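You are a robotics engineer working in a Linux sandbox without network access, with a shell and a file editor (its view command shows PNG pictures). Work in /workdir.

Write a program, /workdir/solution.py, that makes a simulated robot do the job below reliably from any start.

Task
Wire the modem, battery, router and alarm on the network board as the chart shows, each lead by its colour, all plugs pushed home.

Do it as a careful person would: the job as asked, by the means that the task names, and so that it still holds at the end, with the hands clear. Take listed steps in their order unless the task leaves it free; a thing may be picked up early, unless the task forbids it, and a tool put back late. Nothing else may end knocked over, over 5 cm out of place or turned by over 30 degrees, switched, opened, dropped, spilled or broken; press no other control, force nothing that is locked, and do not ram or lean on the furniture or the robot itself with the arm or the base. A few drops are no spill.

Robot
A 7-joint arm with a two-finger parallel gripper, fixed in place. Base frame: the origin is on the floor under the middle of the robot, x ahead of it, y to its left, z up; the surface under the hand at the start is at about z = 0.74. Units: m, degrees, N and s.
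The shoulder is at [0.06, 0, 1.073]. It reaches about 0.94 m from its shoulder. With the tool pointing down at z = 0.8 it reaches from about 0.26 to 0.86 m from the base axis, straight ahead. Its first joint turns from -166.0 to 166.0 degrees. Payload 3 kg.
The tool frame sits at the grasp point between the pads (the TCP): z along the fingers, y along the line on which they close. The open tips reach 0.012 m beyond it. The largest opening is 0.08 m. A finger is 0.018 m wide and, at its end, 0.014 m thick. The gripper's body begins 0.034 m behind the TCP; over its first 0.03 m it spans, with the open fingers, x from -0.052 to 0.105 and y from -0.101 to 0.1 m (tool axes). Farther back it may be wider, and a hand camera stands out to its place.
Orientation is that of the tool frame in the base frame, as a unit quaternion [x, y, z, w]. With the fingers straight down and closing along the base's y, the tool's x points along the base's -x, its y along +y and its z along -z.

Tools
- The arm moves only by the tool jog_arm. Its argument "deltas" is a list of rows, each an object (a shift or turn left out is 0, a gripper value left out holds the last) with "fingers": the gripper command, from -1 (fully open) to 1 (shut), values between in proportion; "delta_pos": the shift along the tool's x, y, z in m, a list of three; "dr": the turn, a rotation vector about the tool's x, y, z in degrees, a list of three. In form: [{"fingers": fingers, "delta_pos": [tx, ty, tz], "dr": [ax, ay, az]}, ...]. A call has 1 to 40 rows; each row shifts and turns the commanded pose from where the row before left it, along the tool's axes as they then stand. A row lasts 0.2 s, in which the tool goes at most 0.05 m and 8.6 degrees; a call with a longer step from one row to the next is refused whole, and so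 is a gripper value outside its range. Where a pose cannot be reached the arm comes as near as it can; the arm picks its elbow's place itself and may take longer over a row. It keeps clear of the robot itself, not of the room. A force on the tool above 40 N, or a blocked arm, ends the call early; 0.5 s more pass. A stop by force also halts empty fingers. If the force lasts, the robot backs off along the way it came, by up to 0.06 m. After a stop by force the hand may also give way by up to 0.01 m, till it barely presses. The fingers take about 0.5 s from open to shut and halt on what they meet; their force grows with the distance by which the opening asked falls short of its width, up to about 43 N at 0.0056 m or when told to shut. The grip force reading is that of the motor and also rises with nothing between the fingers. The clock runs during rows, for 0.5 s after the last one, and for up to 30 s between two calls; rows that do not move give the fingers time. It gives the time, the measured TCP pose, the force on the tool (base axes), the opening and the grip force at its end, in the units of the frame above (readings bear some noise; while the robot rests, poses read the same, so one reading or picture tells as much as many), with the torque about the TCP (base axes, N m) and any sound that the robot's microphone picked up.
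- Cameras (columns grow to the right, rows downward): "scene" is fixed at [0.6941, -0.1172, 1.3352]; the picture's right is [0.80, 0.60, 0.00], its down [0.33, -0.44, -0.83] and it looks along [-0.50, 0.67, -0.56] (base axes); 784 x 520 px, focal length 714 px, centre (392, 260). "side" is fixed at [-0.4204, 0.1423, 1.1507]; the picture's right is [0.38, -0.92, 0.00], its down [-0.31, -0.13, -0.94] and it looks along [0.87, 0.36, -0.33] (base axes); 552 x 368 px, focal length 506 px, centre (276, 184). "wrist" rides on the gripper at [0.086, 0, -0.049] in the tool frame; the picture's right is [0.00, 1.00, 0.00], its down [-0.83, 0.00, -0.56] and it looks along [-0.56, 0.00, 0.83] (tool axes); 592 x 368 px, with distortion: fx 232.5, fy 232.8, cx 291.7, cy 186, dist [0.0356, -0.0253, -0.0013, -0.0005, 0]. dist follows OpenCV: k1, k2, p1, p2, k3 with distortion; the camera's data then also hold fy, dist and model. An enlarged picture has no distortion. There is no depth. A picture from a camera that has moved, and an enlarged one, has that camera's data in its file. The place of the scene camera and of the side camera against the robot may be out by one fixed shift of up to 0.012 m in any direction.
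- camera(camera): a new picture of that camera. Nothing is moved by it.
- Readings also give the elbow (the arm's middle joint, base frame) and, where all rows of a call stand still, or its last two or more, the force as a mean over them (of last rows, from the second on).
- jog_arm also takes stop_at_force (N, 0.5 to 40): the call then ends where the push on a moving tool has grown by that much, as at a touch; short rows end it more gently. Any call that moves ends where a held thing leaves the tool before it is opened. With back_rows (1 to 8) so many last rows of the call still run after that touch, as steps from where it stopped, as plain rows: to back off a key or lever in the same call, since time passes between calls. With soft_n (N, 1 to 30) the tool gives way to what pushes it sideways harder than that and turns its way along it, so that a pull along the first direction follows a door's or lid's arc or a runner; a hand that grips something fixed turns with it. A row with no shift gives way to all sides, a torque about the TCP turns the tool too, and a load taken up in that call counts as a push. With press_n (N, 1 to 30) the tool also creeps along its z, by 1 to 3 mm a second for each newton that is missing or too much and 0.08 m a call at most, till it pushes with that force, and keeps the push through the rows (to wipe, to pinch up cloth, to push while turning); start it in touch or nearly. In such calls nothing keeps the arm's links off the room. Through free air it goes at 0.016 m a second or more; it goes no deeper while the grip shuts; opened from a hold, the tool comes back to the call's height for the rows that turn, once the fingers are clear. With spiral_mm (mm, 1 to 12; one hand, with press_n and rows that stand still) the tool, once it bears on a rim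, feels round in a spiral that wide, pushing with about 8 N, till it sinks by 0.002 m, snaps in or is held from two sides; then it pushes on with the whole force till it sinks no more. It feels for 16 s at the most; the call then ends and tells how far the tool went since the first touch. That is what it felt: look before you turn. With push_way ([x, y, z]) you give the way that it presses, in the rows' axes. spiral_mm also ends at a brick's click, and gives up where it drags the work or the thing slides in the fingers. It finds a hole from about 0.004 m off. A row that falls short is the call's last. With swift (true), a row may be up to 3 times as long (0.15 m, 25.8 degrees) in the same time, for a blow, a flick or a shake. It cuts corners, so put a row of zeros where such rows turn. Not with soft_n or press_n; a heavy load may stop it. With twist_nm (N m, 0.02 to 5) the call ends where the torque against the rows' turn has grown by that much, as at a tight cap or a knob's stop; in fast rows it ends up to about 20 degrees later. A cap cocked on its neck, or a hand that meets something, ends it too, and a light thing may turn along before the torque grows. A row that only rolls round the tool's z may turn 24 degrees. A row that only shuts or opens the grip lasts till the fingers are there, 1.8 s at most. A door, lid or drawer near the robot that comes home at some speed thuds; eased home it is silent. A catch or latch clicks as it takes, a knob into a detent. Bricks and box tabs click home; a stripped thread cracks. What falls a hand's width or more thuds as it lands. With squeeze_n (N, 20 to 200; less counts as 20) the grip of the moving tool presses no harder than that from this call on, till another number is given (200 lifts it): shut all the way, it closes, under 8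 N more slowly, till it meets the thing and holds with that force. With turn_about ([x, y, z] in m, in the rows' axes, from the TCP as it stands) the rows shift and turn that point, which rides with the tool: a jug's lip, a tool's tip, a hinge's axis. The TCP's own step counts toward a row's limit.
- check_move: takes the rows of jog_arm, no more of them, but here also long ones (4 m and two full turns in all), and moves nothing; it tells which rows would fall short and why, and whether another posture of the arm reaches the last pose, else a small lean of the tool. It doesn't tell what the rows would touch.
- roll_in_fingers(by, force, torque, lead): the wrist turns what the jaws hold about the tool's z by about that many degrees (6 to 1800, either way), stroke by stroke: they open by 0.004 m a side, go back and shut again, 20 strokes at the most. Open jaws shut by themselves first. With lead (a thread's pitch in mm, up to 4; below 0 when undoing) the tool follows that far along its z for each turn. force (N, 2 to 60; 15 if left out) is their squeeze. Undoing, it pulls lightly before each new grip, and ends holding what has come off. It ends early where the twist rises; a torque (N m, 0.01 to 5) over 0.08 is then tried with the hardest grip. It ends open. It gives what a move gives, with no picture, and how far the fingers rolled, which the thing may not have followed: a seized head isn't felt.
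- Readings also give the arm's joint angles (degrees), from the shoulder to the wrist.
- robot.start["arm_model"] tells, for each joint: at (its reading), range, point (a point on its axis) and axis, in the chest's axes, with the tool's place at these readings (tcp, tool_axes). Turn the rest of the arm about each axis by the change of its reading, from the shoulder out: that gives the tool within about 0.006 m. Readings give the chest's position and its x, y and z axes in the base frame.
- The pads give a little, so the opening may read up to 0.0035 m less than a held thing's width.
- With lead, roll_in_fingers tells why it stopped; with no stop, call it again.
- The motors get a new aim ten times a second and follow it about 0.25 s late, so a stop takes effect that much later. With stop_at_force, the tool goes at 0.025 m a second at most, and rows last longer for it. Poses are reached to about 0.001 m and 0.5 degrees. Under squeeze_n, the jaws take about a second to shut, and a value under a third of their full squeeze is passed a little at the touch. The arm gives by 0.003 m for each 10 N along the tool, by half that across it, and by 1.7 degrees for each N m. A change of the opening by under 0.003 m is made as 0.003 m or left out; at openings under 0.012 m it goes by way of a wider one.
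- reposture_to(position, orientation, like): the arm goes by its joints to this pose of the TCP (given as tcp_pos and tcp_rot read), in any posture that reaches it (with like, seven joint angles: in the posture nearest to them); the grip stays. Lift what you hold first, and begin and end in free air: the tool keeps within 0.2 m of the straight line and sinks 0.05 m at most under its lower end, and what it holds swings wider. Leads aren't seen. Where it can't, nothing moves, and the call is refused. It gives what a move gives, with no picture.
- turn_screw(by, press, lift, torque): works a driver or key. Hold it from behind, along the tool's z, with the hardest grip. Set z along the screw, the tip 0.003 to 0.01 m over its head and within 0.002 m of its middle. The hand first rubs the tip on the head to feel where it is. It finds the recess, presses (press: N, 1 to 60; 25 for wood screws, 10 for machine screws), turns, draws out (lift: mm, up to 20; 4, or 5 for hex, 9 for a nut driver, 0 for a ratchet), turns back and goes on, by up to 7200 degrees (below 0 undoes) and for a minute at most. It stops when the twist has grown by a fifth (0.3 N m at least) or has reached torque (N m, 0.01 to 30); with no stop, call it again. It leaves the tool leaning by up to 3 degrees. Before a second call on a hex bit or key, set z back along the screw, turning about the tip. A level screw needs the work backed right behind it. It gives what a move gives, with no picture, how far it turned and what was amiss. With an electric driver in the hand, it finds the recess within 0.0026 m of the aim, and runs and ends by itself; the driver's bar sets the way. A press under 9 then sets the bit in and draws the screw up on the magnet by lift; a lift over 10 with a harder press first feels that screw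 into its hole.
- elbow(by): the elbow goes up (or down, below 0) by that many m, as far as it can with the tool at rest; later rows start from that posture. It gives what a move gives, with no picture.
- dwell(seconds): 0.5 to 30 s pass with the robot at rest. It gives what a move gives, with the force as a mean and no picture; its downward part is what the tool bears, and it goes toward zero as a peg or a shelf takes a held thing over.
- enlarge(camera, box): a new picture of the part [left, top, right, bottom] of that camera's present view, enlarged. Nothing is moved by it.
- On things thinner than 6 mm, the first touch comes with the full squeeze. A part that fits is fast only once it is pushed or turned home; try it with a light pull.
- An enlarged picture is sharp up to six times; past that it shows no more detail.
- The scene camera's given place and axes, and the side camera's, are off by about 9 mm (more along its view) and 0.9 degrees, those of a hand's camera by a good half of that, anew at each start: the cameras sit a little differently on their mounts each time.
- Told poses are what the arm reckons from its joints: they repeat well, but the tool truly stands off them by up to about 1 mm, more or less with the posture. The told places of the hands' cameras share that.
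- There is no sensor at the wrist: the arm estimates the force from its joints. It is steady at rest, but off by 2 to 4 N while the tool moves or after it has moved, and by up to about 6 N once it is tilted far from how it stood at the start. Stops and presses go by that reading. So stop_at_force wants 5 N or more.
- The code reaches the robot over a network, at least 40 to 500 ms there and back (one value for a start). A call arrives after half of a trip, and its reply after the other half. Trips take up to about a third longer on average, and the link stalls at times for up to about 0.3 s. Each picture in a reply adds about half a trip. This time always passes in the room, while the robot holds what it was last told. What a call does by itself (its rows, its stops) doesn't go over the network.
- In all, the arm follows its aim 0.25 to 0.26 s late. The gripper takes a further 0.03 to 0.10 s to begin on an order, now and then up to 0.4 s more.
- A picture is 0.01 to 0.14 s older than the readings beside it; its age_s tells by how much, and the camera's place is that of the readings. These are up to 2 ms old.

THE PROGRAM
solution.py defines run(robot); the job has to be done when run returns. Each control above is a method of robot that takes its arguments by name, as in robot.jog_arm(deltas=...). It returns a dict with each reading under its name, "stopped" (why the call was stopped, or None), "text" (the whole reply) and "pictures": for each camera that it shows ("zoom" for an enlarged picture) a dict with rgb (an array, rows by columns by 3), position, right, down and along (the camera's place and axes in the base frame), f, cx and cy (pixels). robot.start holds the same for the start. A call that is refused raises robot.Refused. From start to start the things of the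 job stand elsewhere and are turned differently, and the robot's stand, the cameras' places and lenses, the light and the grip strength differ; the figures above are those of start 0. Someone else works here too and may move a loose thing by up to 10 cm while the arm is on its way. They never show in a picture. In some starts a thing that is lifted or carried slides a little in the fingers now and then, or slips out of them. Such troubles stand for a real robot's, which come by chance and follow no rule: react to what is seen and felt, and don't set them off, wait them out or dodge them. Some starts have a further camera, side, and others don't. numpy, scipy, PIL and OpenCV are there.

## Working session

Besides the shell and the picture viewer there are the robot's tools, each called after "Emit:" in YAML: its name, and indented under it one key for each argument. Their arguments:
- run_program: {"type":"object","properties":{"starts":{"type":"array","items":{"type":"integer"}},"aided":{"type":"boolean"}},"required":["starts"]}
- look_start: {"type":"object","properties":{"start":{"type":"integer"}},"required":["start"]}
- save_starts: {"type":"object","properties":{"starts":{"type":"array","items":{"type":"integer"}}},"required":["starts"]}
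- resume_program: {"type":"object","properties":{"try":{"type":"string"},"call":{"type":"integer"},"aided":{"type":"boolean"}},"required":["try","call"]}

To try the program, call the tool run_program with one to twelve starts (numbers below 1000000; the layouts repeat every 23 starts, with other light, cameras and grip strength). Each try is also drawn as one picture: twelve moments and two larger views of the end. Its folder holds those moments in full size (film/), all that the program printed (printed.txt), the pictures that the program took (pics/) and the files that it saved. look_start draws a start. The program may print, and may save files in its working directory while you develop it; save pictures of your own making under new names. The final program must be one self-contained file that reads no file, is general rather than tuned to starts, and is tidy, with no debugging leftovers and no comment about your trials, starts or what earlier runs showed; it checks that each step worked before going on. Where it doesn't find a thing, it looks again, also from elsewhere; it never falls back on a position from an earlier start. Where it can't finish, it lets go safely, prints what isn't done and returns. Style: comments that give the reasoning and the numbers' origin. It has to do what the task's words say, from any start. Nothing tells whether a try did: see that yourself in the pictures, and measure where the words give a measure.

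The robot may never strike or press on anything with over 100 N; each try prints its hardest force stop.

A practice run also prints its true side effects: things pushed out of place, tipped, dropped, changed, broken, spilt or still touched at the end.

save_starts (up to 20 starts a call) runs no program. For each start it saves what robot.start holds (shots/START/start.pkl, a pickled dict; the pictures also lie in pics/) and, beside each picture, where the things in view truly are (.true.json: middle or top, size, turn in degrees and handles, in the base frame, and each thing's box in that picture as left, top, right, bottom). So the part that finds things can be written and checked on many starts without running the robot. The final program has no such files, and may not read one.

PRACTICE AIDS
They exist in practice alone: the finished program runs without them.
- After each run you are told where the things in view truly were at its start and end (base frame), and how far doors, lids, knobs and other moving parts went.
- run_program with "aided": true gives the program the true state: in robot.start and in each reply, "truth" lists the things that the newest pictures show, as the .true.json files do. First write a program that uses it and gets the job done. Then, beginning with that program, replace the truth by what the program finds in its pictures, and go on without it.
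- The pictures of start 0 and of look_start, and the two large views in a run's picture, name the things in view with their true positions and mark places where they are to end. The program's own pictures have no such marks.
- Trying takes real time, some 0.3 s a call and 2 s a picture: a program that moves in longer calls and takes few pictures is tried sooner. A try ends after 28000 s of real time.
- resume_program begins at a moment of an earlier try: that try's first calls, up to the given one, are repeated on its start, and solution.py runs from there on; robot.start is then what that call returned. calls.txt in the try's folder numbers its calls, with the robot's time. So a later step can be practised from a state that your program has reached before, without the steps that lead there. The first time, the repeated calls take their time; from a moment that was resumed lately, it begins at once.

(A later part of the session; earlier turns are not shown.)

```bash
cd /workdir && cat src/c_arm.py
```

```text
# ---------------------------------------------------------------- the arm

class Arm:
    """Moves the hand frame and takes pictures with the hand camera."""

    def __init__(self, robot):
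        self.robot = robot
        self.reply = robot.start
        self.aim = self.hand  # rows count from the commanded pose, so it is tracked here
        self.shoulder = np.array(robot.start["chest position"]) + (0.06, 0, 0)
        self.lens = robot.start["pictures"]["wrist"]
        self.camera = inverse(self.hand) @ told_frame(self.lens)
        self.mount = np.eye(4)
        self.snapped = False

    @property
    def hand(self):
        tool = np.eye(4)
        tool[:3, :3] = Rotation.from_quat(self.reply["tcp_rot"]).as_matrix()
        tool[:3, 3] = self.reply["tcp_pos"]
        return tool @ HAND_TO_TOOL

    @property
    def gap(self):
        return self.reply["finger_gap"]

    @property
    def force(self):
        return np.array(self.reply["force"])

    def overreach(self, hand):
        """By how much a pose lies beyond the arm's reach.  The wrist's last two joints sit
        0.207 m behind the TCP and 0.088 m aside; arm and forearm span 0.719 m, of which
        0.011 m are left so that the elbow is never quite straight."""
        wrist = carry(hand, (0, 0, 0.207)) - self.shoulder
        along = wrist @ hand[:3, 2]
        return np.hypot(along, np.linalg.norm(wrist - along * hand[:3, 2]) - 0.088) - 0.708

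    def spare_turn(self, frame):
        """The least turn that brings a frame's heading within the last joint's range, which
        runs from 119 degrees right of the arm to 209 left; 9 are kept in hand."""
        x, y, _, heading, _, _ = numbers(frame)
        arm = np.degrees(np.arctan2(y, x))
        low, high = max(arm - 110, -78), min(arm + 200, 278)
        if low <= heading <= high:
            return 0.0
        return min((low - heading) % 360, -((heading - high) % 360), key=abs)

    def jog(self, rows, **options):
        try:
            self.reply = self.robot.jog_arm(deltas=rows, **options)
        except self.robot.Refused as refusal:
            raise Setback(f"a move was refused: {refusal}") from None
        self.snapped |= "snap" in str(self.reply.get("heard"))
        if self.reply["stopped"]:
            self.aim = self.hand
        return not self.reply["stopped"]

    def go(self, *targets, step=0.035, **options):
        """Through the targets, by step (m) and 7 degrees a row at most.  False if stopped."""
        frames = [self.aim]
        for target in targets:
            start, end = numbers(frames[-1]), numbers(target)
            change = abs(end - start)
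            count = int(max(np.linalg.norm(change[:3]) / step, change[3:].sum() / 7)) + 1
            frames += [pose(*at) for at in np.linspace(start, end, count + 1)[1:]]
        rows = []
        for a, b in zip(frames, frames[1:]):
            move = inverse(a @ HAND_TO_TOOL) @ b @ HAND_TO_TOOL
            rows.append({"delta_pos": move[:3, 3].tolist(),
                         "dr": Rotation.from_matrix(move[:3, :3]).as_rotvec(degrees=True).tolist()})
        if not all(self.jog(rows[first:first + 40], **options) for first in range(0, len(rows), 40)):
            return False
        self.aim = frames[-1]
        return True

    def travel(self, *targets, **options):
        """A move through free air, which must arrive."""
        for way in (targets, targets[-1:], targets[-1:]):
            if not self.go(*way, **options):
                raise Setback("the arm was " + self.reply["stopped"].split(";")[0])
            distance, angle = apart(self.hand, self.aim)
            if distance < 0.002 and angle < 1:  # twice what poses are reached to
                return
            self.aim = self.hand
        if distance > 0.005 or angle > 2:
            raise Setback("the arm does not reach its pose")

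    def feel(self, target):
        """A move that ends at a touch: 8 N is twice the force reading's error.  A stop comes
        0.25 s late, so the last 8 mm, where a touch is likely, go at under 8 mm a second."""
        way = self.aim[:3, 3] - target[:3, 3]
        length = np.linalg.norm(way)
        if length > 0.01 and not self.go(shifted(target, way * 0.008 / length), step=0.003, stop_at_force=8):
            return False
        return self.go(target, step=0.0015, stop_at_force=8)

    def rise(self, height):
        """Straight up to that height, if the hand is under it."""
        if self.aim[2, 3] < height:
            self.go(shifted(self.aim, (0, 0, height - self.aim[2, 3])), step=0.02)

    def open_to(self, gap):
        self.jog([{"fingers": 1 - 2 * min(gap, 0.08) / 0.08}])

    def look(self, point=None, radius=None, box=None):
        """A view of all that the hand camera sees, of a box in it, or of a point's surroundings."""
        size = np.array(self.lens["rgb"].shape[1::-1])
        if point is not None:
            seen = carry(inverse(self.hand @ self.camera @ self.mount), point)
            half = np.minimum(self.lens["f"] * radius / seen[2] * size / size[1], size / 2)
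            middle = self.lens["f"] * seen[:2] / seen[2] + (self.lens["cx"], self.lens["cy"])
            middle = np.clip(middle, half, size - half)
            box = [*middle - half, *middle + half]
        box = [0, 0, *size] if box is None else box
        picture = self.robot.enlarge(camera="wrist", box=[int(edge) for edge in box])["pictures"]["zoom"]
        # The picture's own position is up to 2 mm off the TCP's readings, which steer the hand.
        told = told_frame(picture)
        told[:3, 3] = (self.hand @ self.camera)[:3, 3]
        return View(picture, told, self.mount)

    def face(self, point, heading, pitch, distance):
        """Go where the point is in the middle of the picture."""
        hand = pose(heading=heading, pitch=pitch)
        self.travel(shifted(hand, point - carry(hand @ self.camera @ self.mount, (0, 0, distance))))
```

```bash
cd /workdir && sed -n 1,420p src/d_job.py
```

```text
# ---------------------------------------------------------------- the job

TRAVEL_HIGH = 0.10       # TCP over the board: the fingertips clear the boxes and all cords
CARRY_HIGH = 0.045       # a carried plug's axis over the board: clear of seated plugs
SURVEY_HIGH = 0.31       # the whole board is in view, and the fingers clear the chart's top
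OVERLOOK = pose(0, -0.15, SURVEY_HIGH, 90)
OPEN_V = -0.08           # from here outward there are no seated plugs, and their cords hang slack
LEANS = (5, 10, 15, 20)  # with more, the camera would touch the board as a plug is taken
PLAY = 0.009             # the fingers open so much wider than a plug; more would catch cords
ATTEMPTS, ROUNDS = 5, 3


def tips_at(frame, pitch):
    """The pitched hand's pose that has the fingertips, which are 18 mm wide, over a frame's
    origin, with their lowest corner at its height."""
    return frame @ pose(z=0.009 * abs(np.sin(np.radians(pitch))), pitch=pitch) @ pose(z=TIP)


def grasp(lying, lean):
    """The hand's pose for a plug's level frame: 1 mm behind the body's middle, to keep off
    the box, and 1.5 mm over its underside, to keep off the board."""
    return tips_at(lying @ pose(-0.001, 0, 0.0015 - AXIS_HIGH), -lean)


def between_pads(grip):
    """A plug's frame in the hand, less what the flat pads rule out: it can only slide and pitch."""
    x, _, z, _, _, pitch = numbers(grip)
    return pose(x, 0, z, pitch=pitch)


class Job:
    def __init__(self, robot):
        self.arm = Arm(robot)
        self.board = None
        self.calibrated = False
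        self.pulled = 0.0  # how far the board's corner has been drawn toward the robot
        self.grip = None   # the held plug's frame in the hand
        self.home = set()  # the sockets whose plugs have snapped in

    def heading(self):
        """The hand's heading when it faces the sockets."""
        return numbers(self.board @ pose(heading=90))[3]

    def on_board(self, frame):
        """A frame's u, v and height."""
        return (inverse(self.board) @ frame)[:3, 3]

    def free_sockets(self):
        return [socket for socket in SOCKETS if socket not in self.home]

    # ------------------------------------------------------------ finding the board

    def find_board(self):
        """Look where the fixed cameras look, then around the arm, till the boxes show."""
        arm = self.arm
        floor = TABLE_Z + BOARD_THICK if self.board is None else self.board[2, 3]
        places = []
        for name, picture in arm.robot.start["pictures"].items():
            if name != "wrist":
                origin, along = np.array(picture["position"]), np.array(picture["along"])
                places.append(origin + along * (floor - origin[2]) / along[2])
        for way in [np.degrees(np.arctan2(y, x)) for x, y, _ in places] + [60, 90, 30, 0, -30, -60]:
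            arm.rise(floor + SURVEY_HIGH)
            arm.travel(pose(0, 0, floor + SURVEY_HIGH + 0.05, way) @ pose(0.5))
            ahead = pose(0, 0, floor, way) @ pose(0.65)
            rough, score = match_board(arm.look(), ahead, 0.3, np.arange(0, 360, 4))
            if score > 0.6 and self.match_from_above(rough):
                return
        raise Setback("the board is not in sight")

    def match_from_above(self, guess):
        """Go over the board and find it near the guess.  The true boxes correlate by 0.9."""
        self.arm.travel(guess @ OVERLOOK)
        board, score = match_board(self.arm.look(), guess, 0.14, np.arange(-24, 25, 3))
        if score < 0.75:
            return False
        # Unless the board has moved, its sockets have told its place better than the boxes can.
        distance, angle = apart(guess, board)
        self.board = guess if self.calibrated and distance < 0.004 and angle < 0.7 else board
        return True

    def calibrate(self):
        """Find the camera's mount and the board's frame from the sockets.  Seen from all
        sides they part the camera's place from the board's; from near and far, its turn."""
        arm = self.arm
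        arm.open_to(0.08)
        views = []
        for u, turn, pitch, distance in (
                (-0.18, 0, 0, 0.33), (-0.18, 0, -25, 0.25), (-0.18, 35, -15, 0.25), (-0.25, 35, -10, 0.15),
                (-0.11, 0, 0, 0.14), (-0.11, -35, -15, 0.16), (0.04, -35, -15, 0.25), (0.04, 0, -15, 0.16),
                (0.13, 0, -25, 0.25)):
            point = carry(self.board, (u, 0, SOCKET_HIGH))
            arm.face(point, self.heading() + turn, pitch, distance)
            views.append(arm.look(point, 0.34 * distance))
        board, mount = self.board, arm.mount
        for span in (0.025, 0.004):  # the first round brings all sockets near their marks
            sightings = []
            for view in views:
                view.frame = view.told @ mount
                sightings += match_sockets(view, board, SOCKETS, span)
            if len(sightings) < 15:
                raise Setback("too few sockets are seen")
            board, mount, miss = fit_to_sockets(sightings, self.board, arm.mount, calibrate=True)
        if miss > 0.001:
            raise Setback("the sockets' sightings disagree")
        self.board, arm.mount, self.calibrated = board, mount, True

    def survey(self):
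        """End up over the board, knowing where it is now."""
        if self.board is None or not self.match_from_above(self.board):
            self.find_board()
        if not self.calibrated:
            self.calibrate()
        if apart(self.arm.hand, self.board @ OVERLOOK)[0] > 0.03:
            self.match_from_above(self.board)

    # ------------------------------------------------------------ moving the board

    def push_board(self, side, distance):
        """Push the board's right (1) or left (-1) edge, near its front corner, with the shut
        fingertips.  A push so far off the middle also swings the board round, so that the
        corner comes forward by 0.6 of what it goes along the row; the fingers follow it."""
        arm = self.arm
        inward = -side * self.board[:3, 0]
        way = 0.85 * inward - 0.53 * self.board[:3, 1]
        # The fingertips come down 9 mm off the edge, leaning no more than the reach demands.
        spot = pose(side * (BOARD_U + 0.018), BOARD_FRONT + 0.02, 0.002 - BOARD_THICK, 90 + 90 * side)
        hands = [tips_at(self.board @ spot, pitch) for pitch in (12, 18, 24)]
        hand = next((hand for hand in hands if arm.overreach(hand) < -0.005), hands[-1])
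        arm.open_to(0)
        arm.travel(shifted(hand, (0, 0, TRAVEL_HIGH)), shifted(hand, (0, 0, 0.03)))
        arm.feel(hand)
        if apart(arm.hand, hand)[0] > 0.005:
            raise Setback("the fingers do not get down beside the board")
        # The push takes about 19 N.  The arm gives by 5 mm, and leaning fingers tend to ride up.
        sink = 0.0
        for gone in np.arange(-0.01, distance + 0.001, 0.005):
            shift = inward * (0.014 + min(gone, 0)) + way * max(gone, 0)
            if not arm.go(shifted(hand, shift - (0, 0, sink)), step=0.002):
                break
            sink = np.clip(sink + arm.hand[2, 3] - hand[2, 3] - 0.001, 0, 0.008)
        arm.go(shifted(arm.hand, -0.008 * inward + (0, 0, 0.002)), step=0.005)
        arm.rise(self.board[2, 3] + TRAVEL_HIGH)
        before = self.board
        self.survey()
        moved = (self.board @ spot - before @ spot)[:3, 3] @ way
        self.pulled += side * np.clip(moved, 0, distance + 0.005)
        if moved < 0.004:
            raise Setback("the board does not move")

    def lack_of_reach(self, socket):
        return self.arm.overreach(grasp(self.board @ seat(socket), LEANS[-1]))

    def bring_board_in_reach(self):
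        """Draw the board nearer if a socket is barely in reach.  A socket at the far end gains
        0.7 of the corner's way; 0.08 m of that move the board's middle by 0.04 m."""
        self.survey()
        while self.pulled < 0.07:
            lack = max(map(self.lack_of_reach, self.free_sockets()))
            if lack < -0.008:
                return
            self.push_board(1, min((lack + 0.02) / 0.7, 0.04, 0.08 - self.pulled))

    def put_board_back(self):
        """Pushed at the mirrored place, the board swings back the way it came."""
        self.survey()
        while self.pulled > 0.01:
            self.push_board(-1, min(self.pulled, 0.04))

    # ------------------------------------------------------------ finding a plug

    def loose_plugs(self, views, plug, socket):
        """Where the lead's loose plugs seem to lie, the likeliest for this socket first.  While
        both are loose, that is the one on the socket's side, so that the cord is not crossed."""
        eye = views[0].frame[:3, 3]

        def at_height(point, height):  # what is seen in line with the point
            return eye + (point - eye) * (self.board[2, 3] + height - eye[2]) / (point[2] - eye[2])

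        seated = [at_height((self.board @ seat(end))[:3, 3], AXIS_HIGH) for end in self.home]
        spots = []
        for score, frame in spot_plugs(views, self.board, plug, np.arange(-0.42, 0.42, MAP_STEP),
                                       np.arange(-0.28, 0, MAP_STEP)):
            if all(np.linalg.norm(frame[:3, 3] - point) > 0.015 for point in seated):
                u, v, _ = self.on_board(frame)
                if abs(u) > BOARD_U or v < BOARD_FRONT:
                    frame[:3, 3] = at_height(frame[:3, 3], AXIS_HIGH - BOARD_THICK)
                spots.append((score, frame))
        ends = [end for end in CHART[plug.colour] if end not in self.home]
        # A plug in plain view scores over 0.7, a stretch of cord or a shadow under 0.5.
        sure = sorted((frame for score, frame in spots[:len(ends)] if score > 0.55),
                      key=lambda frame: self.on_board(frame)[0], reverse=socket != min(ends, key=SOCKETS.get))
        return sure + [frame for _, frame in spots[len(sure):3]]

    def sight_plug(self, plug, spot):
        """The frame of the plug at a spot, from two close views, or None if there is none.
        The first looks at it from the side, the second from right above its grasp."""
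        arm = self.arm
        point, heading = spot[:3, 3], numbers(spot)[3]
        aside = self.heading() - heading
        arm.face(point, heading + np.copysign(max(abs(aside), 45), aside), -10, 0.19)
        views = [arm.look(point, 0.05)]
        around = np.arange(-0.04, 0.04, MAP_STEP)
        spots = spot_plugs(views, pose(*point - (0, 0, AXIS_HIGH)), plug, around, around)
        if not spots:
            return None
        lying, share = fit_plug(views, plug, spots[0][1], (4, 4, 1, 10, 3, 3), 0.004)
        if share < 0.45:
            return None
        arm.open_to(plug.width + PLAY)
        arm.travel(shifted(grasp(self.squared(lying), LEANS[0]), (0, 0, 0.06)))
        views.append(arm.look(lying[:3, 3], 0.035))
        lying, share = fit_plug(views, plug, lying, (4, 4, 4, 5, 3, 3), 0.004)
        return lying if share > 0.55 else None

    def find_plug(self, plug, socket):
        """The frame of the loose plug for a socket.  If it does not show from over the
        board's middle, it is looked for from nearer, along the board."""
        arm = self.arm
        for u in (None, -0.2, 0.0, 0.2):
            if u is None:
                views = [arm.look(box=[left, 0, left + 320, 200]) for left in (0, 272)]
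            else:
                arm.face(carry(self.board, (u, -0.12, 0)), self.heading(), -5, 0.25)
                views = [arm.look()]
            for spot in self.loose_plugs(views, plug, socket):
                lying = self.sight_plug(plug, spot)
                if lying is not None:
                    return lying
                arm.rise(self.board[2, 3] + TRAVEL_HIGH)
        raise Setback(f"no loose {plug.colour} plug is seen")

    def plug_at(self, plug, socket):
        """How far short of home the socket's plug is, or None if it has none."""
        view = self.arm.look((self.board @ seat(socket))[:3, 3], 0.04)
        fits = [fit_plug([view], plug, self.board @ seat(socket, out), (4, 2, 0.1, 1, 0.3, 0.3), 0.003)
                for out in (0, 0.004, 0.008)]
        frame, share = max(fits, key=lambda fit: fit[1])
        out = -BODY_HALF - self.on_board(frame)[1]
        return out if share > 0.55 and out < plug.nose else None

    # ------------------------------------------------------------ taking a plug

    def squared(self, lying):
        """A lying plug's frame as the shutting fingers leave it: level, and turned to a
        heading that the wrist can take."""
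        x, y, z, heading, _, _ = numbers(lying)
        return pose(x, y, z, heading + self.arm.spare_turn(lying))

    def lean_for(self, socket):
        """The least lean that has the socket in reach, with 0.025 m over to make up for a slide."""
        return next((lean for lean in LEANS
                     if self.arm.overreach(grasp(self.board @ seat(socket), lean)) < -0.025), LEANS[-1])

    def check_hold(self, plug):
        if abs(self.arm.gap + 0.0011 - plug.width) > 0.001:  # the pads give by 1.1 mm
            raise Setback(f"the fingers do not hold the {plug.colour} plug")

    def drag_clear(self, lying):
        """Press a fingertip on a plug that the fingers cannot get round, and draw it 0.03 m
        toward the middle of the board's open part."""
        arm = self.arm
        arm.rise(self.board[2, 3] + TRAVEL_HIGH)
        arm.open_to(0)
        u, v, height = self.on_board(lying)
        hand = self.board @ pose(u, min(v + 0.003, -0.013), height + TIP, 90)
        arm.travel(shifted(hand, (0, 0, 0.05)))
        arm.feel(hand)
        pressed = shifted(arm.hand, (0, 0, -0.002))
        arm.go(pressed, shifted(pressed, self.board[:3, 1] * np.copysign(0.03, -0.11 - v)), step=0.005)

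    def take(self, plug, lying, socket):
        arm = self.arm
        squared = self.squared(lying)
        lean = self.lean_for(socket)
        # Beside the boxes a leaning hand's body would come down on them.
        if self.on_board(squared)[1] > OPEN_V and squared[:3, 0] @ self.board[:3, 1] < 0.8:
            lean = LEANS[0]
        hand = grasp(squared, lean)
        askew = abs(arm.spare_turn(lying))
        if askew:
            arm.open_to(plug.width + PLAY + 0.025 * np.sin(np.radians(askew)))
        arm.travel(shifted(hand, (0, 0, 0.045)))
        arm.feel(hand)
        # A finger may end on a cord; 6 mm higher than planned it still holds the body's upper half.
        if arm.hand[2, 3] > hand[2, 3] + 0.006:
            self.drag_clear(lying)
            raise Setback(f"the fingers do not get round the {plug.colour} plug")
        arm.open_to(0)
        self.check_hold(plug)
        self.grip = between_pads(inverse(arm.hand) @ squared @ pose(pitch=numbers(lying)[5]))

    def take_at_socket(self, plug, socket, out):
        """Grip a plug that sticks in its socket, and give way to it so that it is not wedged."""
        arm = self.arm
        sticking = self.board @ seat(socket, out)
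        hand = grasp(sticking, self.lean_for(socket))
        arm.open_to(plug.width + PLAY)
        arm.travel(shifted(hand, (0, 0, 0.04) - 0.004 * self.board[:3, 1]))
        arm.feel(hand)
        arm.open_to(0)
        self.check_hold(plug)
        arm.go(arm.hand)
        self.grip = between_pads(inverse(arm.hand) @ sticking)

    def measure_grip(self, plug):
        """Follow the plug if it has slid.  It turns about the pads, mostly nose up, as the
        cord drags.  A true fit has over 0.8 of its outline on edges, a false one under 0.65."""
        arm = self.arm
        self.check_hold(plug)
        view = arm.look((arm.hand @ self.grip)[:3, 3], 0.022)
        best = 0
        for pitch in (0, -15, 15):
            guess = arm.hand @ pose(z=-0.004, pitch=pitch) @ pose(z=0.004) @ self.grip
            seen, share = fit_plug([view], plug, guess, (0.4, 1, 0.4, 1, 1, 3), 0.003, held=True)
            if share > best:
                best, grip = share, between_pads(inverse(arm.hand) @ seen)
            if best > 0.8:
                break
        if best < 0.4:
            raise Setback(f"the {plug.colour} plug does not show between the fingers")
        if best > 0.7:
            self.grip = grip

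    def let_go(self):
        """Leave a held plug in the socket that it has entered, or lay it on the board.  Then rise."""
        arm = self.arm
        if self.grip is not None and arm.gap > 0.005:
            _, v, height = self.on_board(arm.hand @ self.grip)
            if v < -BODY_HALF - 0.007:
                arm.go(shifted(arm.aim, self.board[:3, 1] * min(-0.06 - v, 0)), step=0.01)
                arm.feel(shifted(arm.aim, (0, 0, AXIS_HIGH + 0.001 - height)))
        self.grip = None
        if 0.005 < arm.gap < 0.02:
            arm.open_to(arm.gap + PLAY)
        if self.board is not None:
            arm.rise(self.board[2, 3] + TRAVEL_HIGH)

    # ------------------------------------------------------------ plugging in

    def holding(self, socket, out, aside=0.0, up=0.0):
        """The hand's pose that has the held plug so far short of home."""
        return self.board @ pose(aside, 0, up) @ seat(socket, out) @ inverse(self.grip)

    def short_of_home(self):
        return -BODY_HALF - self.on_board(self.arm.hand @ self.grip)[1]

    def lift(self):
        """A cord may run under a seated plug, so its plug is drawn into the open before it rises."""
        arm = self.arm
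        _, v, height = self.on_board(arm.hand @ self.grip)
        raised = shifted(arm.aim, (0, 0, 0.008))
        drawn = shifted(raised, self.board[:3, 1] * min(OPEN_V - v, 0))
        arm.travel(raised, drawn, shifted(drawn, (0, 0, CARRY_HIGH - height - 0.008)), step=0.01)

    def sight_socket(self, socket):
        """Correct the board's frame by the sockets in view.  The hand stands 0.05 m aside, so
        that the fingers do not hide the socket, on the side where seated plugs are farther."""
        def room(side):
            gaps = [side * (SOCKETS[other] - SOCKETS[socket]) for other in self.home]
            return min([gap for gap in gaps if gap > 0] + [0.1]), -side * SOCKETS[socket]

        self.arm.travel(self.holding(socket, 0.04, 0.05 * max((-1, 1), key=room), 0.036), step=0.015)
        view = self.arm.look(socket_point(self.board, socket), 0.06)
        found = match_sockets(view, self.board, self.free_sockets(), 0.012)
        if not found:
            raise Setback(f"{socket} is not where it was")
        self.board, _, _ = fit_to_sockets(found, self.board, self.arm.mount, calibrate=False)

    def check_approach(self, socket):
        """Pitched forward by over 8 degrees, the fingers would meet the box before the plug is home."""
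        hand = self.holding(socket, 0)
        if self.arm.overreach(hand) > 0 or numbers(hand)[5] > 8:
            raise Setback(f"the plug sits wrong in the fingers for {socket}")

    def enter(self, plug, socket):
        """Bring the plug's nose into the socket.  8 N find the hole without moving the board."""
        arm = self.arm
        self.check_approach(socket)
        arm.travel(self.holding(socket, 0.05, 0, 0.006), step=0.015)
        for _ in range(2):
            for out in (0.03, plug.nose + 0.003):
                self.measure_grip(plug)
                self.check_approach(socket)
                if not arm.feel(self.holding(socket, out)):
                    self.check_hold(plug)
            way = (arm.hand @ HAND_TO_TOOL)[:3, :3].T @ self.board[:3, 1]
            arm.snapped = False
            arm.jog([{}] * 5, press_n=8, push_way=way.tolist(), spiral_mm=4)
            arm.aim = arm.hand
            self.check_hold(plug)
            if arm.snapped or self.short_of_home() < plug.nose - 0.003:
                return
            arm.travel(self.holding(socket, 0.04), step=0.005)
        raise Setback(f"the {plug.colour} plug does not find {socket}")

    def push_on(self, millimetres, most, till_snap):
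        """Push by millimetres, some 3 N each, giving way to what would wedge the plug."""
        arm = self.arm
        way = self.board[:3, 1]
        for _ in range(millimetres):
            push = -arm.force @ way
            if push > most or (till_snap and arm.snapped):
                return
            sideways = arm.force + push * way
            give = sideways / 8000 if np.linalg.norm(sideways) > 5 else 0  # about a third of it
            if not arm.go(shifted(arm.aim, 0.001 * way + give)):
                return

    def push_home(self, plug):
        """True if the plug snaps in.  That takes about 12 N, which near its ends is all that the
        loose board bears, so the way is limited too.  The snap comes 1 mm before the bottom."""
        arm = self.arm
        self.push_on(round(self.short_of_home() * 1000) + 13, 22, till_snap=True)
        if arm.snapped:
            self.push_on(3, 13, till_snap=False)
        arm.go(arm.hand)
        self.check_hold(plug)
```

```bash
cd /workdir && sed -n 420,900p src/d_job.py; cat src/z_debug.py src/z_faults.py
```

```text
        self.check_hold(plug)
        return arm.snapped

    def holds_fast(self):
        """Draw the plug back with a light pull; True if it stays."""
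        arm = self.arm
        arm.feel(shifted(arm.aim, -0.02 * self.board[:3, 1]))
        return self.short_of_home() < 0.003

    def plug_in(self, plug, socket):
        self.survey()
        if self.lack_of_reach(socket) > 0:
            self.bring_board_in_reach()
        out = self.plug_at(plug, socket)
        if out is None:
            self.take(plug, self.find_plug(plug, socket), socket)
            self.lift()
            self.sight_socket(socket)
            self.enter(plug, socket)
            done = self.push_home(plug)
        else:
            self.arm.snapped = False
            self.take_at_socket(plug, socket, out)
            done = self.push_home(plug) or self.holds_fast()
        if not done:
            raise Setback(f"the {plug.colour} plug has not snapped into {socket}")
        self.home.add(socket)
        self.let_go()

    def check(self):
        """Strike off what is not seen to be home.  From up here the board's place is only
        known to some 3 mm, so each plug is compared with the line that the others form."""
        self.survey()
        outs = {socket: self.plug_at(Plug(colour), socket) for colour, socket in ORDER}
        outs = {socket: out for socket, out in outs.items() if out is not None}
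        self.home &= set(outs)
        if len(outs) > 4:
            slope, middle = siegelslopes(list(outs.values()), [SOCKETS[socket] for socket in outs])
            self.home -= {socket for socket, out in outs.items()
                          if out > middle + slope * SOCKETS[socket] + 0.002}

    def persist(self, step, *arguments):
        """Try a step till it works, letting go after each setback."""
        for _ in range(ATTEMPTS):
            try:
                step(*arguments)
                return True
            except Setback as setback:
                print(f"Setback: {setback}.")
                self.let_go()
        return False

    def work(self):
        if not self.persist(self.survey):
            return
        for _ in range(ROUNDS):
            self.persist(self.bring_board_in_reach)
            for colour, socket in ORDER:
                if socket not in self.home:
                    self.persist(self.plug_in, Plug(colour), socket)
            self.persist(self.put_board_back)
            self.persist(self.check)
            if not self.free_sockets():
                return


def run(robot):
    job = Job(robot)
    try:
        job.work()
    except (Setback, robot.Refused) as trouble:
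        print(f"Stopped: {trouble}.")
        job.let_go()
    missing = [f"the {colour} plug in {socket}" for colour, socket in ORDER if socket not in job.home]
    print("Not done: " + ", ".join(missing) + "." if missing else "All eight plugs are home.")


# ================================================================ DEBUG (development only)
import pickle, functools, time as _time, traceback
np.set_printoptions(precision=1, suppress=True, linewidth=200)
LOG = []
LINES = []
import builtins
def print(*a):
    line = " ".join(map(str, a)); LINES.append(line)
    if not line.startswith((" ", "!!", ">")): builtins.print(line[:150])
STATE = {"truth": {}, "n": 0}
def mm(T): return numbers(T) * [1e3, 1e3, 1e3, 1, 1, 1]
def _truth_near(colour, point):
    best = None
    for t in STATE.get("last") or []:
        if t["name"].startswith(colour) and "plug" in t["name"]:
            d = np.linalg.norm(np.array(t["centre"]) - point)
            if best is None or d < best[0]: best = (d, t)
    return None if best is None else best[1]
class _Robot:
    def __init__(s, r): s._r = r; s.start = r.start; s.Refused = r.Refused
    def __getattr__(s, k):
        f = getattr(s._r, k)
        def g(**kw):
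            rep = f(**kw); STATE["n"] += 1
            if rep.get("truth"): STATE["last"] = rep["truth"]
            if "tcp_pos" in rep: STATE["reply"] = rep
            if k == "enlarge":
                LOG.append(dict(kind="pic", n=STATE.get("pic", 0) + 1, reply={a: b for a, b in STATE["reply"].items() if a != "pictures"}, truth=rep.get("truth")))
                STATE["pic"] = STATE.get("pic", 0) + 1
            if k == "jog_arm" and (rep["stopped"] or "heard" in rep["text"] or "press_n" in kw):
                print("   jog#%d" % STATE["n"], {a: b for a, b in kw.items() if a not in ("deltas", "push_way")}, ' | '.join(l.replace("the tool went since the first touch", "went").split("; the commanded")[0] for l in rep['text'].split('\n') if not l.startswith(('elbow', 'chest', 'tcp_rot', 'joint', 'wrist', 'finger_force', 'time'))))
            if k == "jog_arm" and STATE.get("in") in ("push_home", "holds_fast"):
                j = STATE["job"]; T = np.eye(4); T[:3, :3] = Rotation.from_quat(rep["tcp_rot"]).as_matrix(); T[:3, 3] = rep["tcp_pos"]
                print("      step", j.on_board(T @ HAND_TO_TOOL @ j.grip) * 1e3 + [0, 13, -22], j.board[:3, :3].T @ rep["force"])
            if k == "jog_arm" and STATE.get("in") in ("push_board", "drag_clear") and rep["tcp_pos"][2] < 0.78:
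                j = STATE["job"]
                print("      push", carry(inverse(j.board), rep["tcp_pos"]) * 1e3, j.board[:3, :3].T @ rep["force"], rep["wrist_torque"], rep["stopped"] and rep["stopped"][:60])
            return rep
        return g
_View_init = View.__init__
def _vi(self, picture, told, mount):
    _View_init(self, picture, told, mount); self.n = STATE.get("pic", 0); self.mount = mount
View.__init__ = _vi
_fit_plug = fit_plug
def fit_plug(views, plug, guess, leeway, search, held=False):
    F, q = _fit_plug(views, plug, guess, leeway, search, held)
    t = _truth_near(plug.colour, F[:3, 3]); s = ""
    if t is not None:
        c = carry(F, (0.0015 if plug.network else 0, 0, 0)); e = F[:3, :3].T @ (c - t["centre"]) * 1e3
        cg = carry(guess, (0.0015 if plug.network else 0, 0, 0)); eg = F[:3, :3].T @ (cg - t["centre"]) * 1e3
        s = f"ERR {e} dh {(numbers(F)[3]-t['yaw']-90+180)%360-180:.1f} tilt {t['tilt']} guessERR {eg}"
    if not STATE.get("quiet"): print(f"   fit pic{[v.n for v in views]} held={held} {mm(F)} d={mm(inverse(guess)@F)} q={q:.2f} {s}")
    LOG.append(dict(kind="fit", views=[(v.n, v.frame) for v in views], colour=plug.colour, guess=guess, F=F, q=q, held=held, truth=t, leeway=leeway, search=search))
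    return F, q
_spot = spot_plugs
def spot_plugs(views, frame, plug, xs, ys):
    r = _spot(views, frame, plug, xs, ys)
    print(f"   spot pic{[v.n for v in views]}", [(round(s, 2), mm(inverse(frame) @ f)[[0, 1, 3]].round().tolist()) for s, f in r[:5]])
    LOG.append(dict(kind="spot", views=[(v.n, v.frame) for v in views], colour=plug.colour, frame=frame, r=r, xs=xs, ys=ys))
    return r
_mb = match_board
def match_board(view, guess, span, turns):
    B, s = _mb(view, guess, span, turns)
    t = [t for t in STATE.get("last") or [] if t["name"] == "network board"]
    print(f"   board pic{view.n} {mm(B)[:4]} score {s:.2f}", (t[0]["centre"], t[0]["yaw"]) if t else "")
    LOG.append(dict(kind="board", views=[(view.n, view.frame)], guess=guess, B=B, s=s))
    return B, s
_fts = fit_to_sockets
def fit_to_sockets(sightings, board, mount, calibrate):
    B, M, miss = _fts(sightings, board, mount, calibrate)
    print(f"   sockets pic{sorted({v.n for v,_,_ in sightings})} n={len(sightings)} {mm(B)[:4]} d={mm(inverse(board)@B)[:4]} miss {miss*1e3:.2f}", mm(M) if calibrate else [n for _, n, _ in sightings])
    LOG.append(dict(kind="sockets", B=B, M=M, views=[(v.n, v.frame) for v, _, _ in sightings]))
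    return B, M, miss
def _wrap(name):
    f = getattr(Job, name)
    def g(self, *a, **k):
        print(f">{name} call#{STATE['n']} t={self.arm.reply['time_s']}", [x.colour if isinstance(x, Plug) else x for x in a if isinstance(x, (str, Plug, int, float))])
        STATE["job"] = self; STATE["in"] = name
        try: return f(self, *a, **k)
        finally: STATE["in"] = None
    setattr(Job, name, g)
for _n in ("plug_in", "take", "enter", "push_board", "check", "drag_clear", "take_at_socket", "push_home", "holds_fast", "let_go"):
    if hasattr(Job, _n): _wrap(_n)
_pa = Job.plug_at
def _plug_at(self, plug, socket):
    STATE["quiet"] = True; n = len(LOG)
    r = _pa(self, plug, socket); STATE["quiet"] = False
    print("   plug_at", plug.colour, socket, "pic", STATE["pic"], None if r is None else round(r * 1e3, 1), [round(float(l["q"]), 2) for l in LOG[n:] if l["kind"] == "fit"])
    return r
Job.plug_at = _plug_at
_Sb = Setback.__init__
def _sb(self, *a):
    _Sb(self, *a); print("!! Setback", a, "call#%d" % STATE["n"], "pic", STATE.get("pic"))
Setback.__init__ = _sb
_run = run
def run(robot):
    try:
        _run(_Robot(robot))
    finally:
        pickle.dump(LOG, open("log.pkl", "wb"))
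        open("dbg.txt", "w").write("\n".join(LINES) + "\n")

# ---- fault injection (development only): FAULTS[(socket)] = kind, first attempt only
FAULTS = {}
_done = set()
def _fault(job, socket, where):
    k = FAULTS.get(socket)
    if not k or socket in _done or k[0] != where: return
    _done.add(socket); print("!! FAULT", socket, k); k[1](job, socket)
def drop(job, socket): job.arm.open_to(job.arm.gap + 0.004); job.arm.open_to(0)
def half_drop(f):
    def g(job, socket):
        a = numbers(job.arm.aim); b = numbers(job.holding(socket, 0.04, 0.0, 0.036)); job.arm.travel(pose(*(a + (b - a) * f)), step=0.015); drop(job, socket)
    return g
def lay(u, v, h):
    def g(job, socket):
        T = job.board @ pose(u, v, 0.006, h) @ inverse(job.grip)
        job.arm.travel(shifted(T, (0, 0, 0.05)), step=0.015); job.arm.feel(T); job.arm.open_to(job.arm.gap + 0.003); job.grip = None
        job.arm.rise(0.85); raise Setback("laid")
    return g
def near_box(v):
    def g(job, socket):
        P = numbers(inverse(job.board) @ job.arm.hand @ job.grip); h = 0 if P[3] < 90 else 180
        T = job.board @ pose(P[0], -0.04, 0.006, h) @ inverse(job.grip); arm = job.arm
        arm.travel(shifted(T, (0, 0, 0.05)), step=0.015); arm.feel(T); arm.open_to(arm.gap + 0.003); job.grip = None; arm.rise(0.85); arm.open_to(0)
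        T = tips_at(job.board @ pose(P[0], -0.062, 0.002, 90), 0)
        arm.travel(shifted(T, (0, 0, 0.05))); arm.feel(T); arm.go(shifted(T, job.board[:3, 1] * (v - 0.0165 + 0.062)), step=0.003); arm.go(T); arm.rise(0.85)
        raise Setback("laid near box")
    return g
def leave(job, socket): raise Setback("left in socket")
_ss = Job.sight_socket
def _ss2(self, socket):
    STATE["socket"] = socket; _fault(self, socket, "lifted"); _ss(self, socket); _fault(self, socket, "sighted")
Job.sight_socket = _ss2
_en = Job.enter
def _en2(self, plug, socket):
    _en(self, plug, socket); _fault(self, socket, "entered")
Job.enter = _en2
import os
```

View /workdir/start0/pics/000_scene.png

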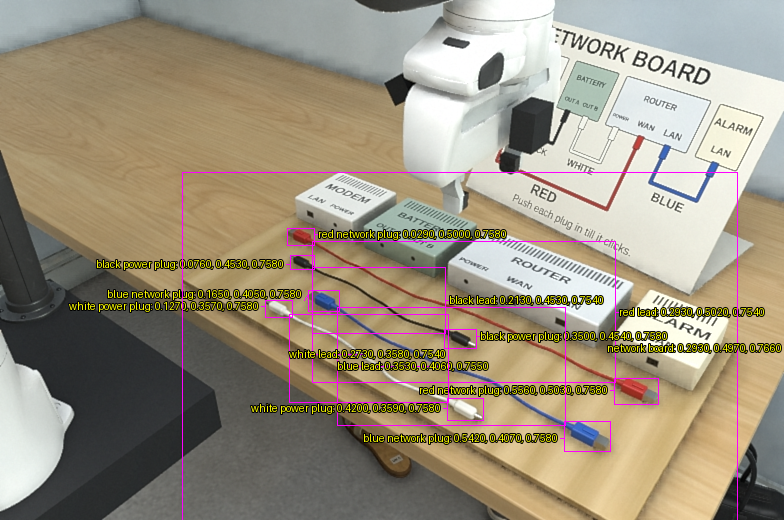

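```bash
cd /workdir && ls runs && ls runs/* | head -40 && cat dev/steps.py dev/stops.py && ls dev
```

```text
002_start0
003_start0
004_start0
005_start5
006_start0
007_start1
007_start10
007_start2
007_start3
007_start6
007_start8
008_start1
008_start10
008_start6
008_start8
009_start1
009_start5
009_start6
009_start8
010_start11
010_start2
010_start3
010_start4
010_start7
010_start9
011_start30
011_start9
012_start30
013_start30
013_start9
014_start30
014_start9
runs/002_start0:
calls.txt
film
film.png
log.pkl
pics
printed.txt
solution.py

runs/003_start0:
calls.txt
film
film.png
log.pkl
pics
printed.txt
solution.py

runs/004_start0:
calls.txt
film
film.png
log.pkl
pics
printed.txt
solution.py

runs/005_start5:
calls.txt
film
film.png
log.pkl
pics
printed.txt
solution.py

runs/006_start0:
calls.txt
film
film.png
import sys,re,glob
for r in sys.argv[1:]:
  for d in sorted(glob.glob(f'/workdir/runs/{int(r.split("_")[0]):03d}_start'+(r.split('_')[1] if '_' in r else '*'))):
    print('==',d[14:],end='')
    for l in open(d+'/dbg.txt'):
        if l.startswith('>plug_in'): print('\n'+l.split('[')[1].strip()[:-1].replace("'",''),end=': ')
        elif l.startswith(('>push_board','>drag','>take_at','>holds','>check')): print(l.split()[0]+l[l.index('['):].strip()[:12],end=' ')
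        elif l.strip().startswith('step'):
            n=list(map(float,re.findall(r'-?\d+\.?\d*',l))); print(f'{-n[1]:.1f}/{-n[4]:.0f}',end=' ')
        elif 'heard' in l: print(re.search(r'heard: (\w+)',l).group(1).upper(),end=' ')
        elif l.startswith('!!'): print(l.strip()[:120],end=' ')
        elif 'plug_at' in l and 'None' not in l: print('at='+l.split('pic')[1].split()[1],end=' ')
    print()
import sys,glob,re
for r in sys.argv[1:]:
  for d in sorted(glob.glob(f'/workdir/runs/{int(r.split("_")[0]):03d}_start'+(r.split('_')[1] if '_' in r else '*'))):
    print('==',d[14:]); ctx=''; pi=''
    for l in open(d+'/dbg.txt'):
        if l.startswith('>'): ctx=l.split()[0]
        if l.startswith('>plug_in'): pi=l[l.index('['):].strip()
        if 'jog#' in l and 'stopped in' in l and 'press_n' not in l and ('as was asked' not in l or 'all' in sys.argv[0]):
            print(pi,ctx,re.sub(r'stops so far[^|]*\| ','',l.strip())[:230])
        if l.startswith('!! Set'): print('   ',pi,l.strip()[:130])
ba0.py
base.py
calz.py
cam0.npy
dims.py
geo.py
held.py
held2.py
held3.py
lib.py
logm.py
mont.py
reach.py
reach2.py
showfit.py
src_v1
steps.py
stops.py
t1.py
t2.py
t3.py
t4.py
t5.py
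```

```bash
cd /workdir && grep -h -A0 -E "^>push_board|board pic" runs/010_start{2,4,7,9}/dbg.txt runs/009_start{5,8}/dbg.txt | grep -B1 -A1 push_board | cut -c1-150 | head -70
```

```text
   board pic13 [343.  621.8 751.6   3.2] score 0.95 ([0.346, 0.575, 0.766], 3.0)
>push_board call#28 t=27.1 [1, np.float64(0.018794149895001538)]
   board pic14 [332.9 619.8 751.6   1.6] score 0.95 ([0.334, 0.572, 0.766], 2.0)
--
   board pic86 [332.5 621.8 751.6   1.2] score 0.93 ([0.334, 0.575, 0.766], 2.0)
>push_board call#307 t=373.7 [-1, np.float64(0.018794149895001538)]
   board pic87 [341.1 621.8 751.6   2.4] score 0.93 ([0.344, 0.574, 0.766], 3.0)
--
   board pic13 [378.2 637.2 752.7  -1. ] score 0.94 ([0.377, 0.589, 0.766], -1.0)
>push_board call#28 t=34.3 [1, 0.04]
   board pic14 [355.3 635.1 752.7  -4.3] score 0.94 ([0.352, 0.587, 0.766], -4.0)
--
   board pic87 [355.6 636.3 752.7  -4.5] score 0.91 ([0.352, 0.588, 0.766], -4.0)
>push_board call#303 t=457.6 [-1, 0.04]
   board pic88 [377.6 632.3 752.7  -1.4] score 0.92 ([0.376, 0.585, 0.766], -1.0)
--
   board pic13 [424.1 590.9 752.6   0.8] score 0.92 ([0.425, 0.542, 0.766], 1.0)
>push_board call#28 t=32.8 [1, 0.04]
   board pic14 [402.7 587.4 752.6  -2.5] score 0.94 ([0.403, 0.54, 0.766], -2.0)
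--
   board pic87 [404.1 591.3 752.6  -2.2] score 0.90 ([0.404, 0.543, 0.766], -2.0)
>push_board call#315 t=435.4 [-1, 0.04]
--
--
   board pic13 [436.5 583.8 749.7  -0.7] score 0.95 ([0.435, 0.538, 0.766], -1.0)
>push_board call#28 t=29.2 [1, 0.04]
--
--
   board pic15 [417.6 582.  749.7  -3.7] score 0.96 ([0.413, 0.537, 0.766], -4.0)
>push_board call#38 t=49.8 [1, np.float64(0.018917411590875843)]
   board pic16 [405.6 582.2 749.7  -5.2] score 0.96 ([0.402, 0.536, 0.766], -5.0)
--
   board pic88 [406.9 585.  749.7  -5.3] score 0.93 ([0.402, 0.54, 0.766], -5.0)
>push_board call#322 t=436.4 [-1, 0.04]
--
   board pic89 [410.9 584.5 749.7  -5. ] score 0.93 ([0.405, 0.54, 0.766], -5.0)
>push_board call#330 t=452.4 [-1, np.float64(0.018917411590875843)]
--
--
   board pic13 [348.1 682.7 751.8   0.4] score 0.94 ([0.349, 0.637, 0.766], 1.0)
>push_board call#28 t=31.5 [1, 0.04]
   board pic14 [328.4 679.  751.8  -2.6] score 0.95 ([0.327, 0.634, 0.766], -2.0)
   board pic15 [328.6 679.5 751.8  -2.6] score 0.95 ([0.327, 0.634, 0.766], -2.0)
>push_board call#38 t=52.2 [1, np.float64(0.02929462544935263)]
   board pic16 [313.2 678.  751.8  -4.9] score 0.95 ([0.309, 0.632, 0.766], -5.0)
--
   board pic89 [313.9 680.9 751.8  -5.1] score 0.93 ([0.31, 0.636, 0.766], -5.0)
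>push_board call#319 t=449.9 [-1, 0.04]
   board pic90 [336.  677.5 751.8  -2.2] score 0.92 ([0.333, 0.632, 0.766], -2.0)
   board pic91 [334.3 677.5 751.8  -2.3] score 0.92 ([0.333, 0.632, 0.766], -2.0)
>push_board call#329 t=469.2 [-1, np.float64(0.029294625449352636)]
   board pic92 [350.8 675.  751.8   0.2] score 0.92 ([0.351, 0.63, 0.766], 1.0)
--
   board pic13 [340.2 630.4 751.9   3.2] score 0.90 ([0.343, 0.583, 0.766], 3.0)
>push_board call#27 t=32.4 [1, np.float64(0.023985206923076603)]
   board pic14 [326.5 626.3 751.9   1.2] score 0.92 ([0.329, 0.581, 0.766], 1.0)
--
   board pic86 [327.2 631.5 751.9   0.9] score 0.89 ([0.329, 0.585, 0.766], 1.0)
>push_board call#305 t=451.7 [-1, np.float64(0.023985206923076603)]
   board pic87 [340.4 632.6 751.9   2.8] score 0.88 ([0.343, 0.585, 0.766], 3.0)
```

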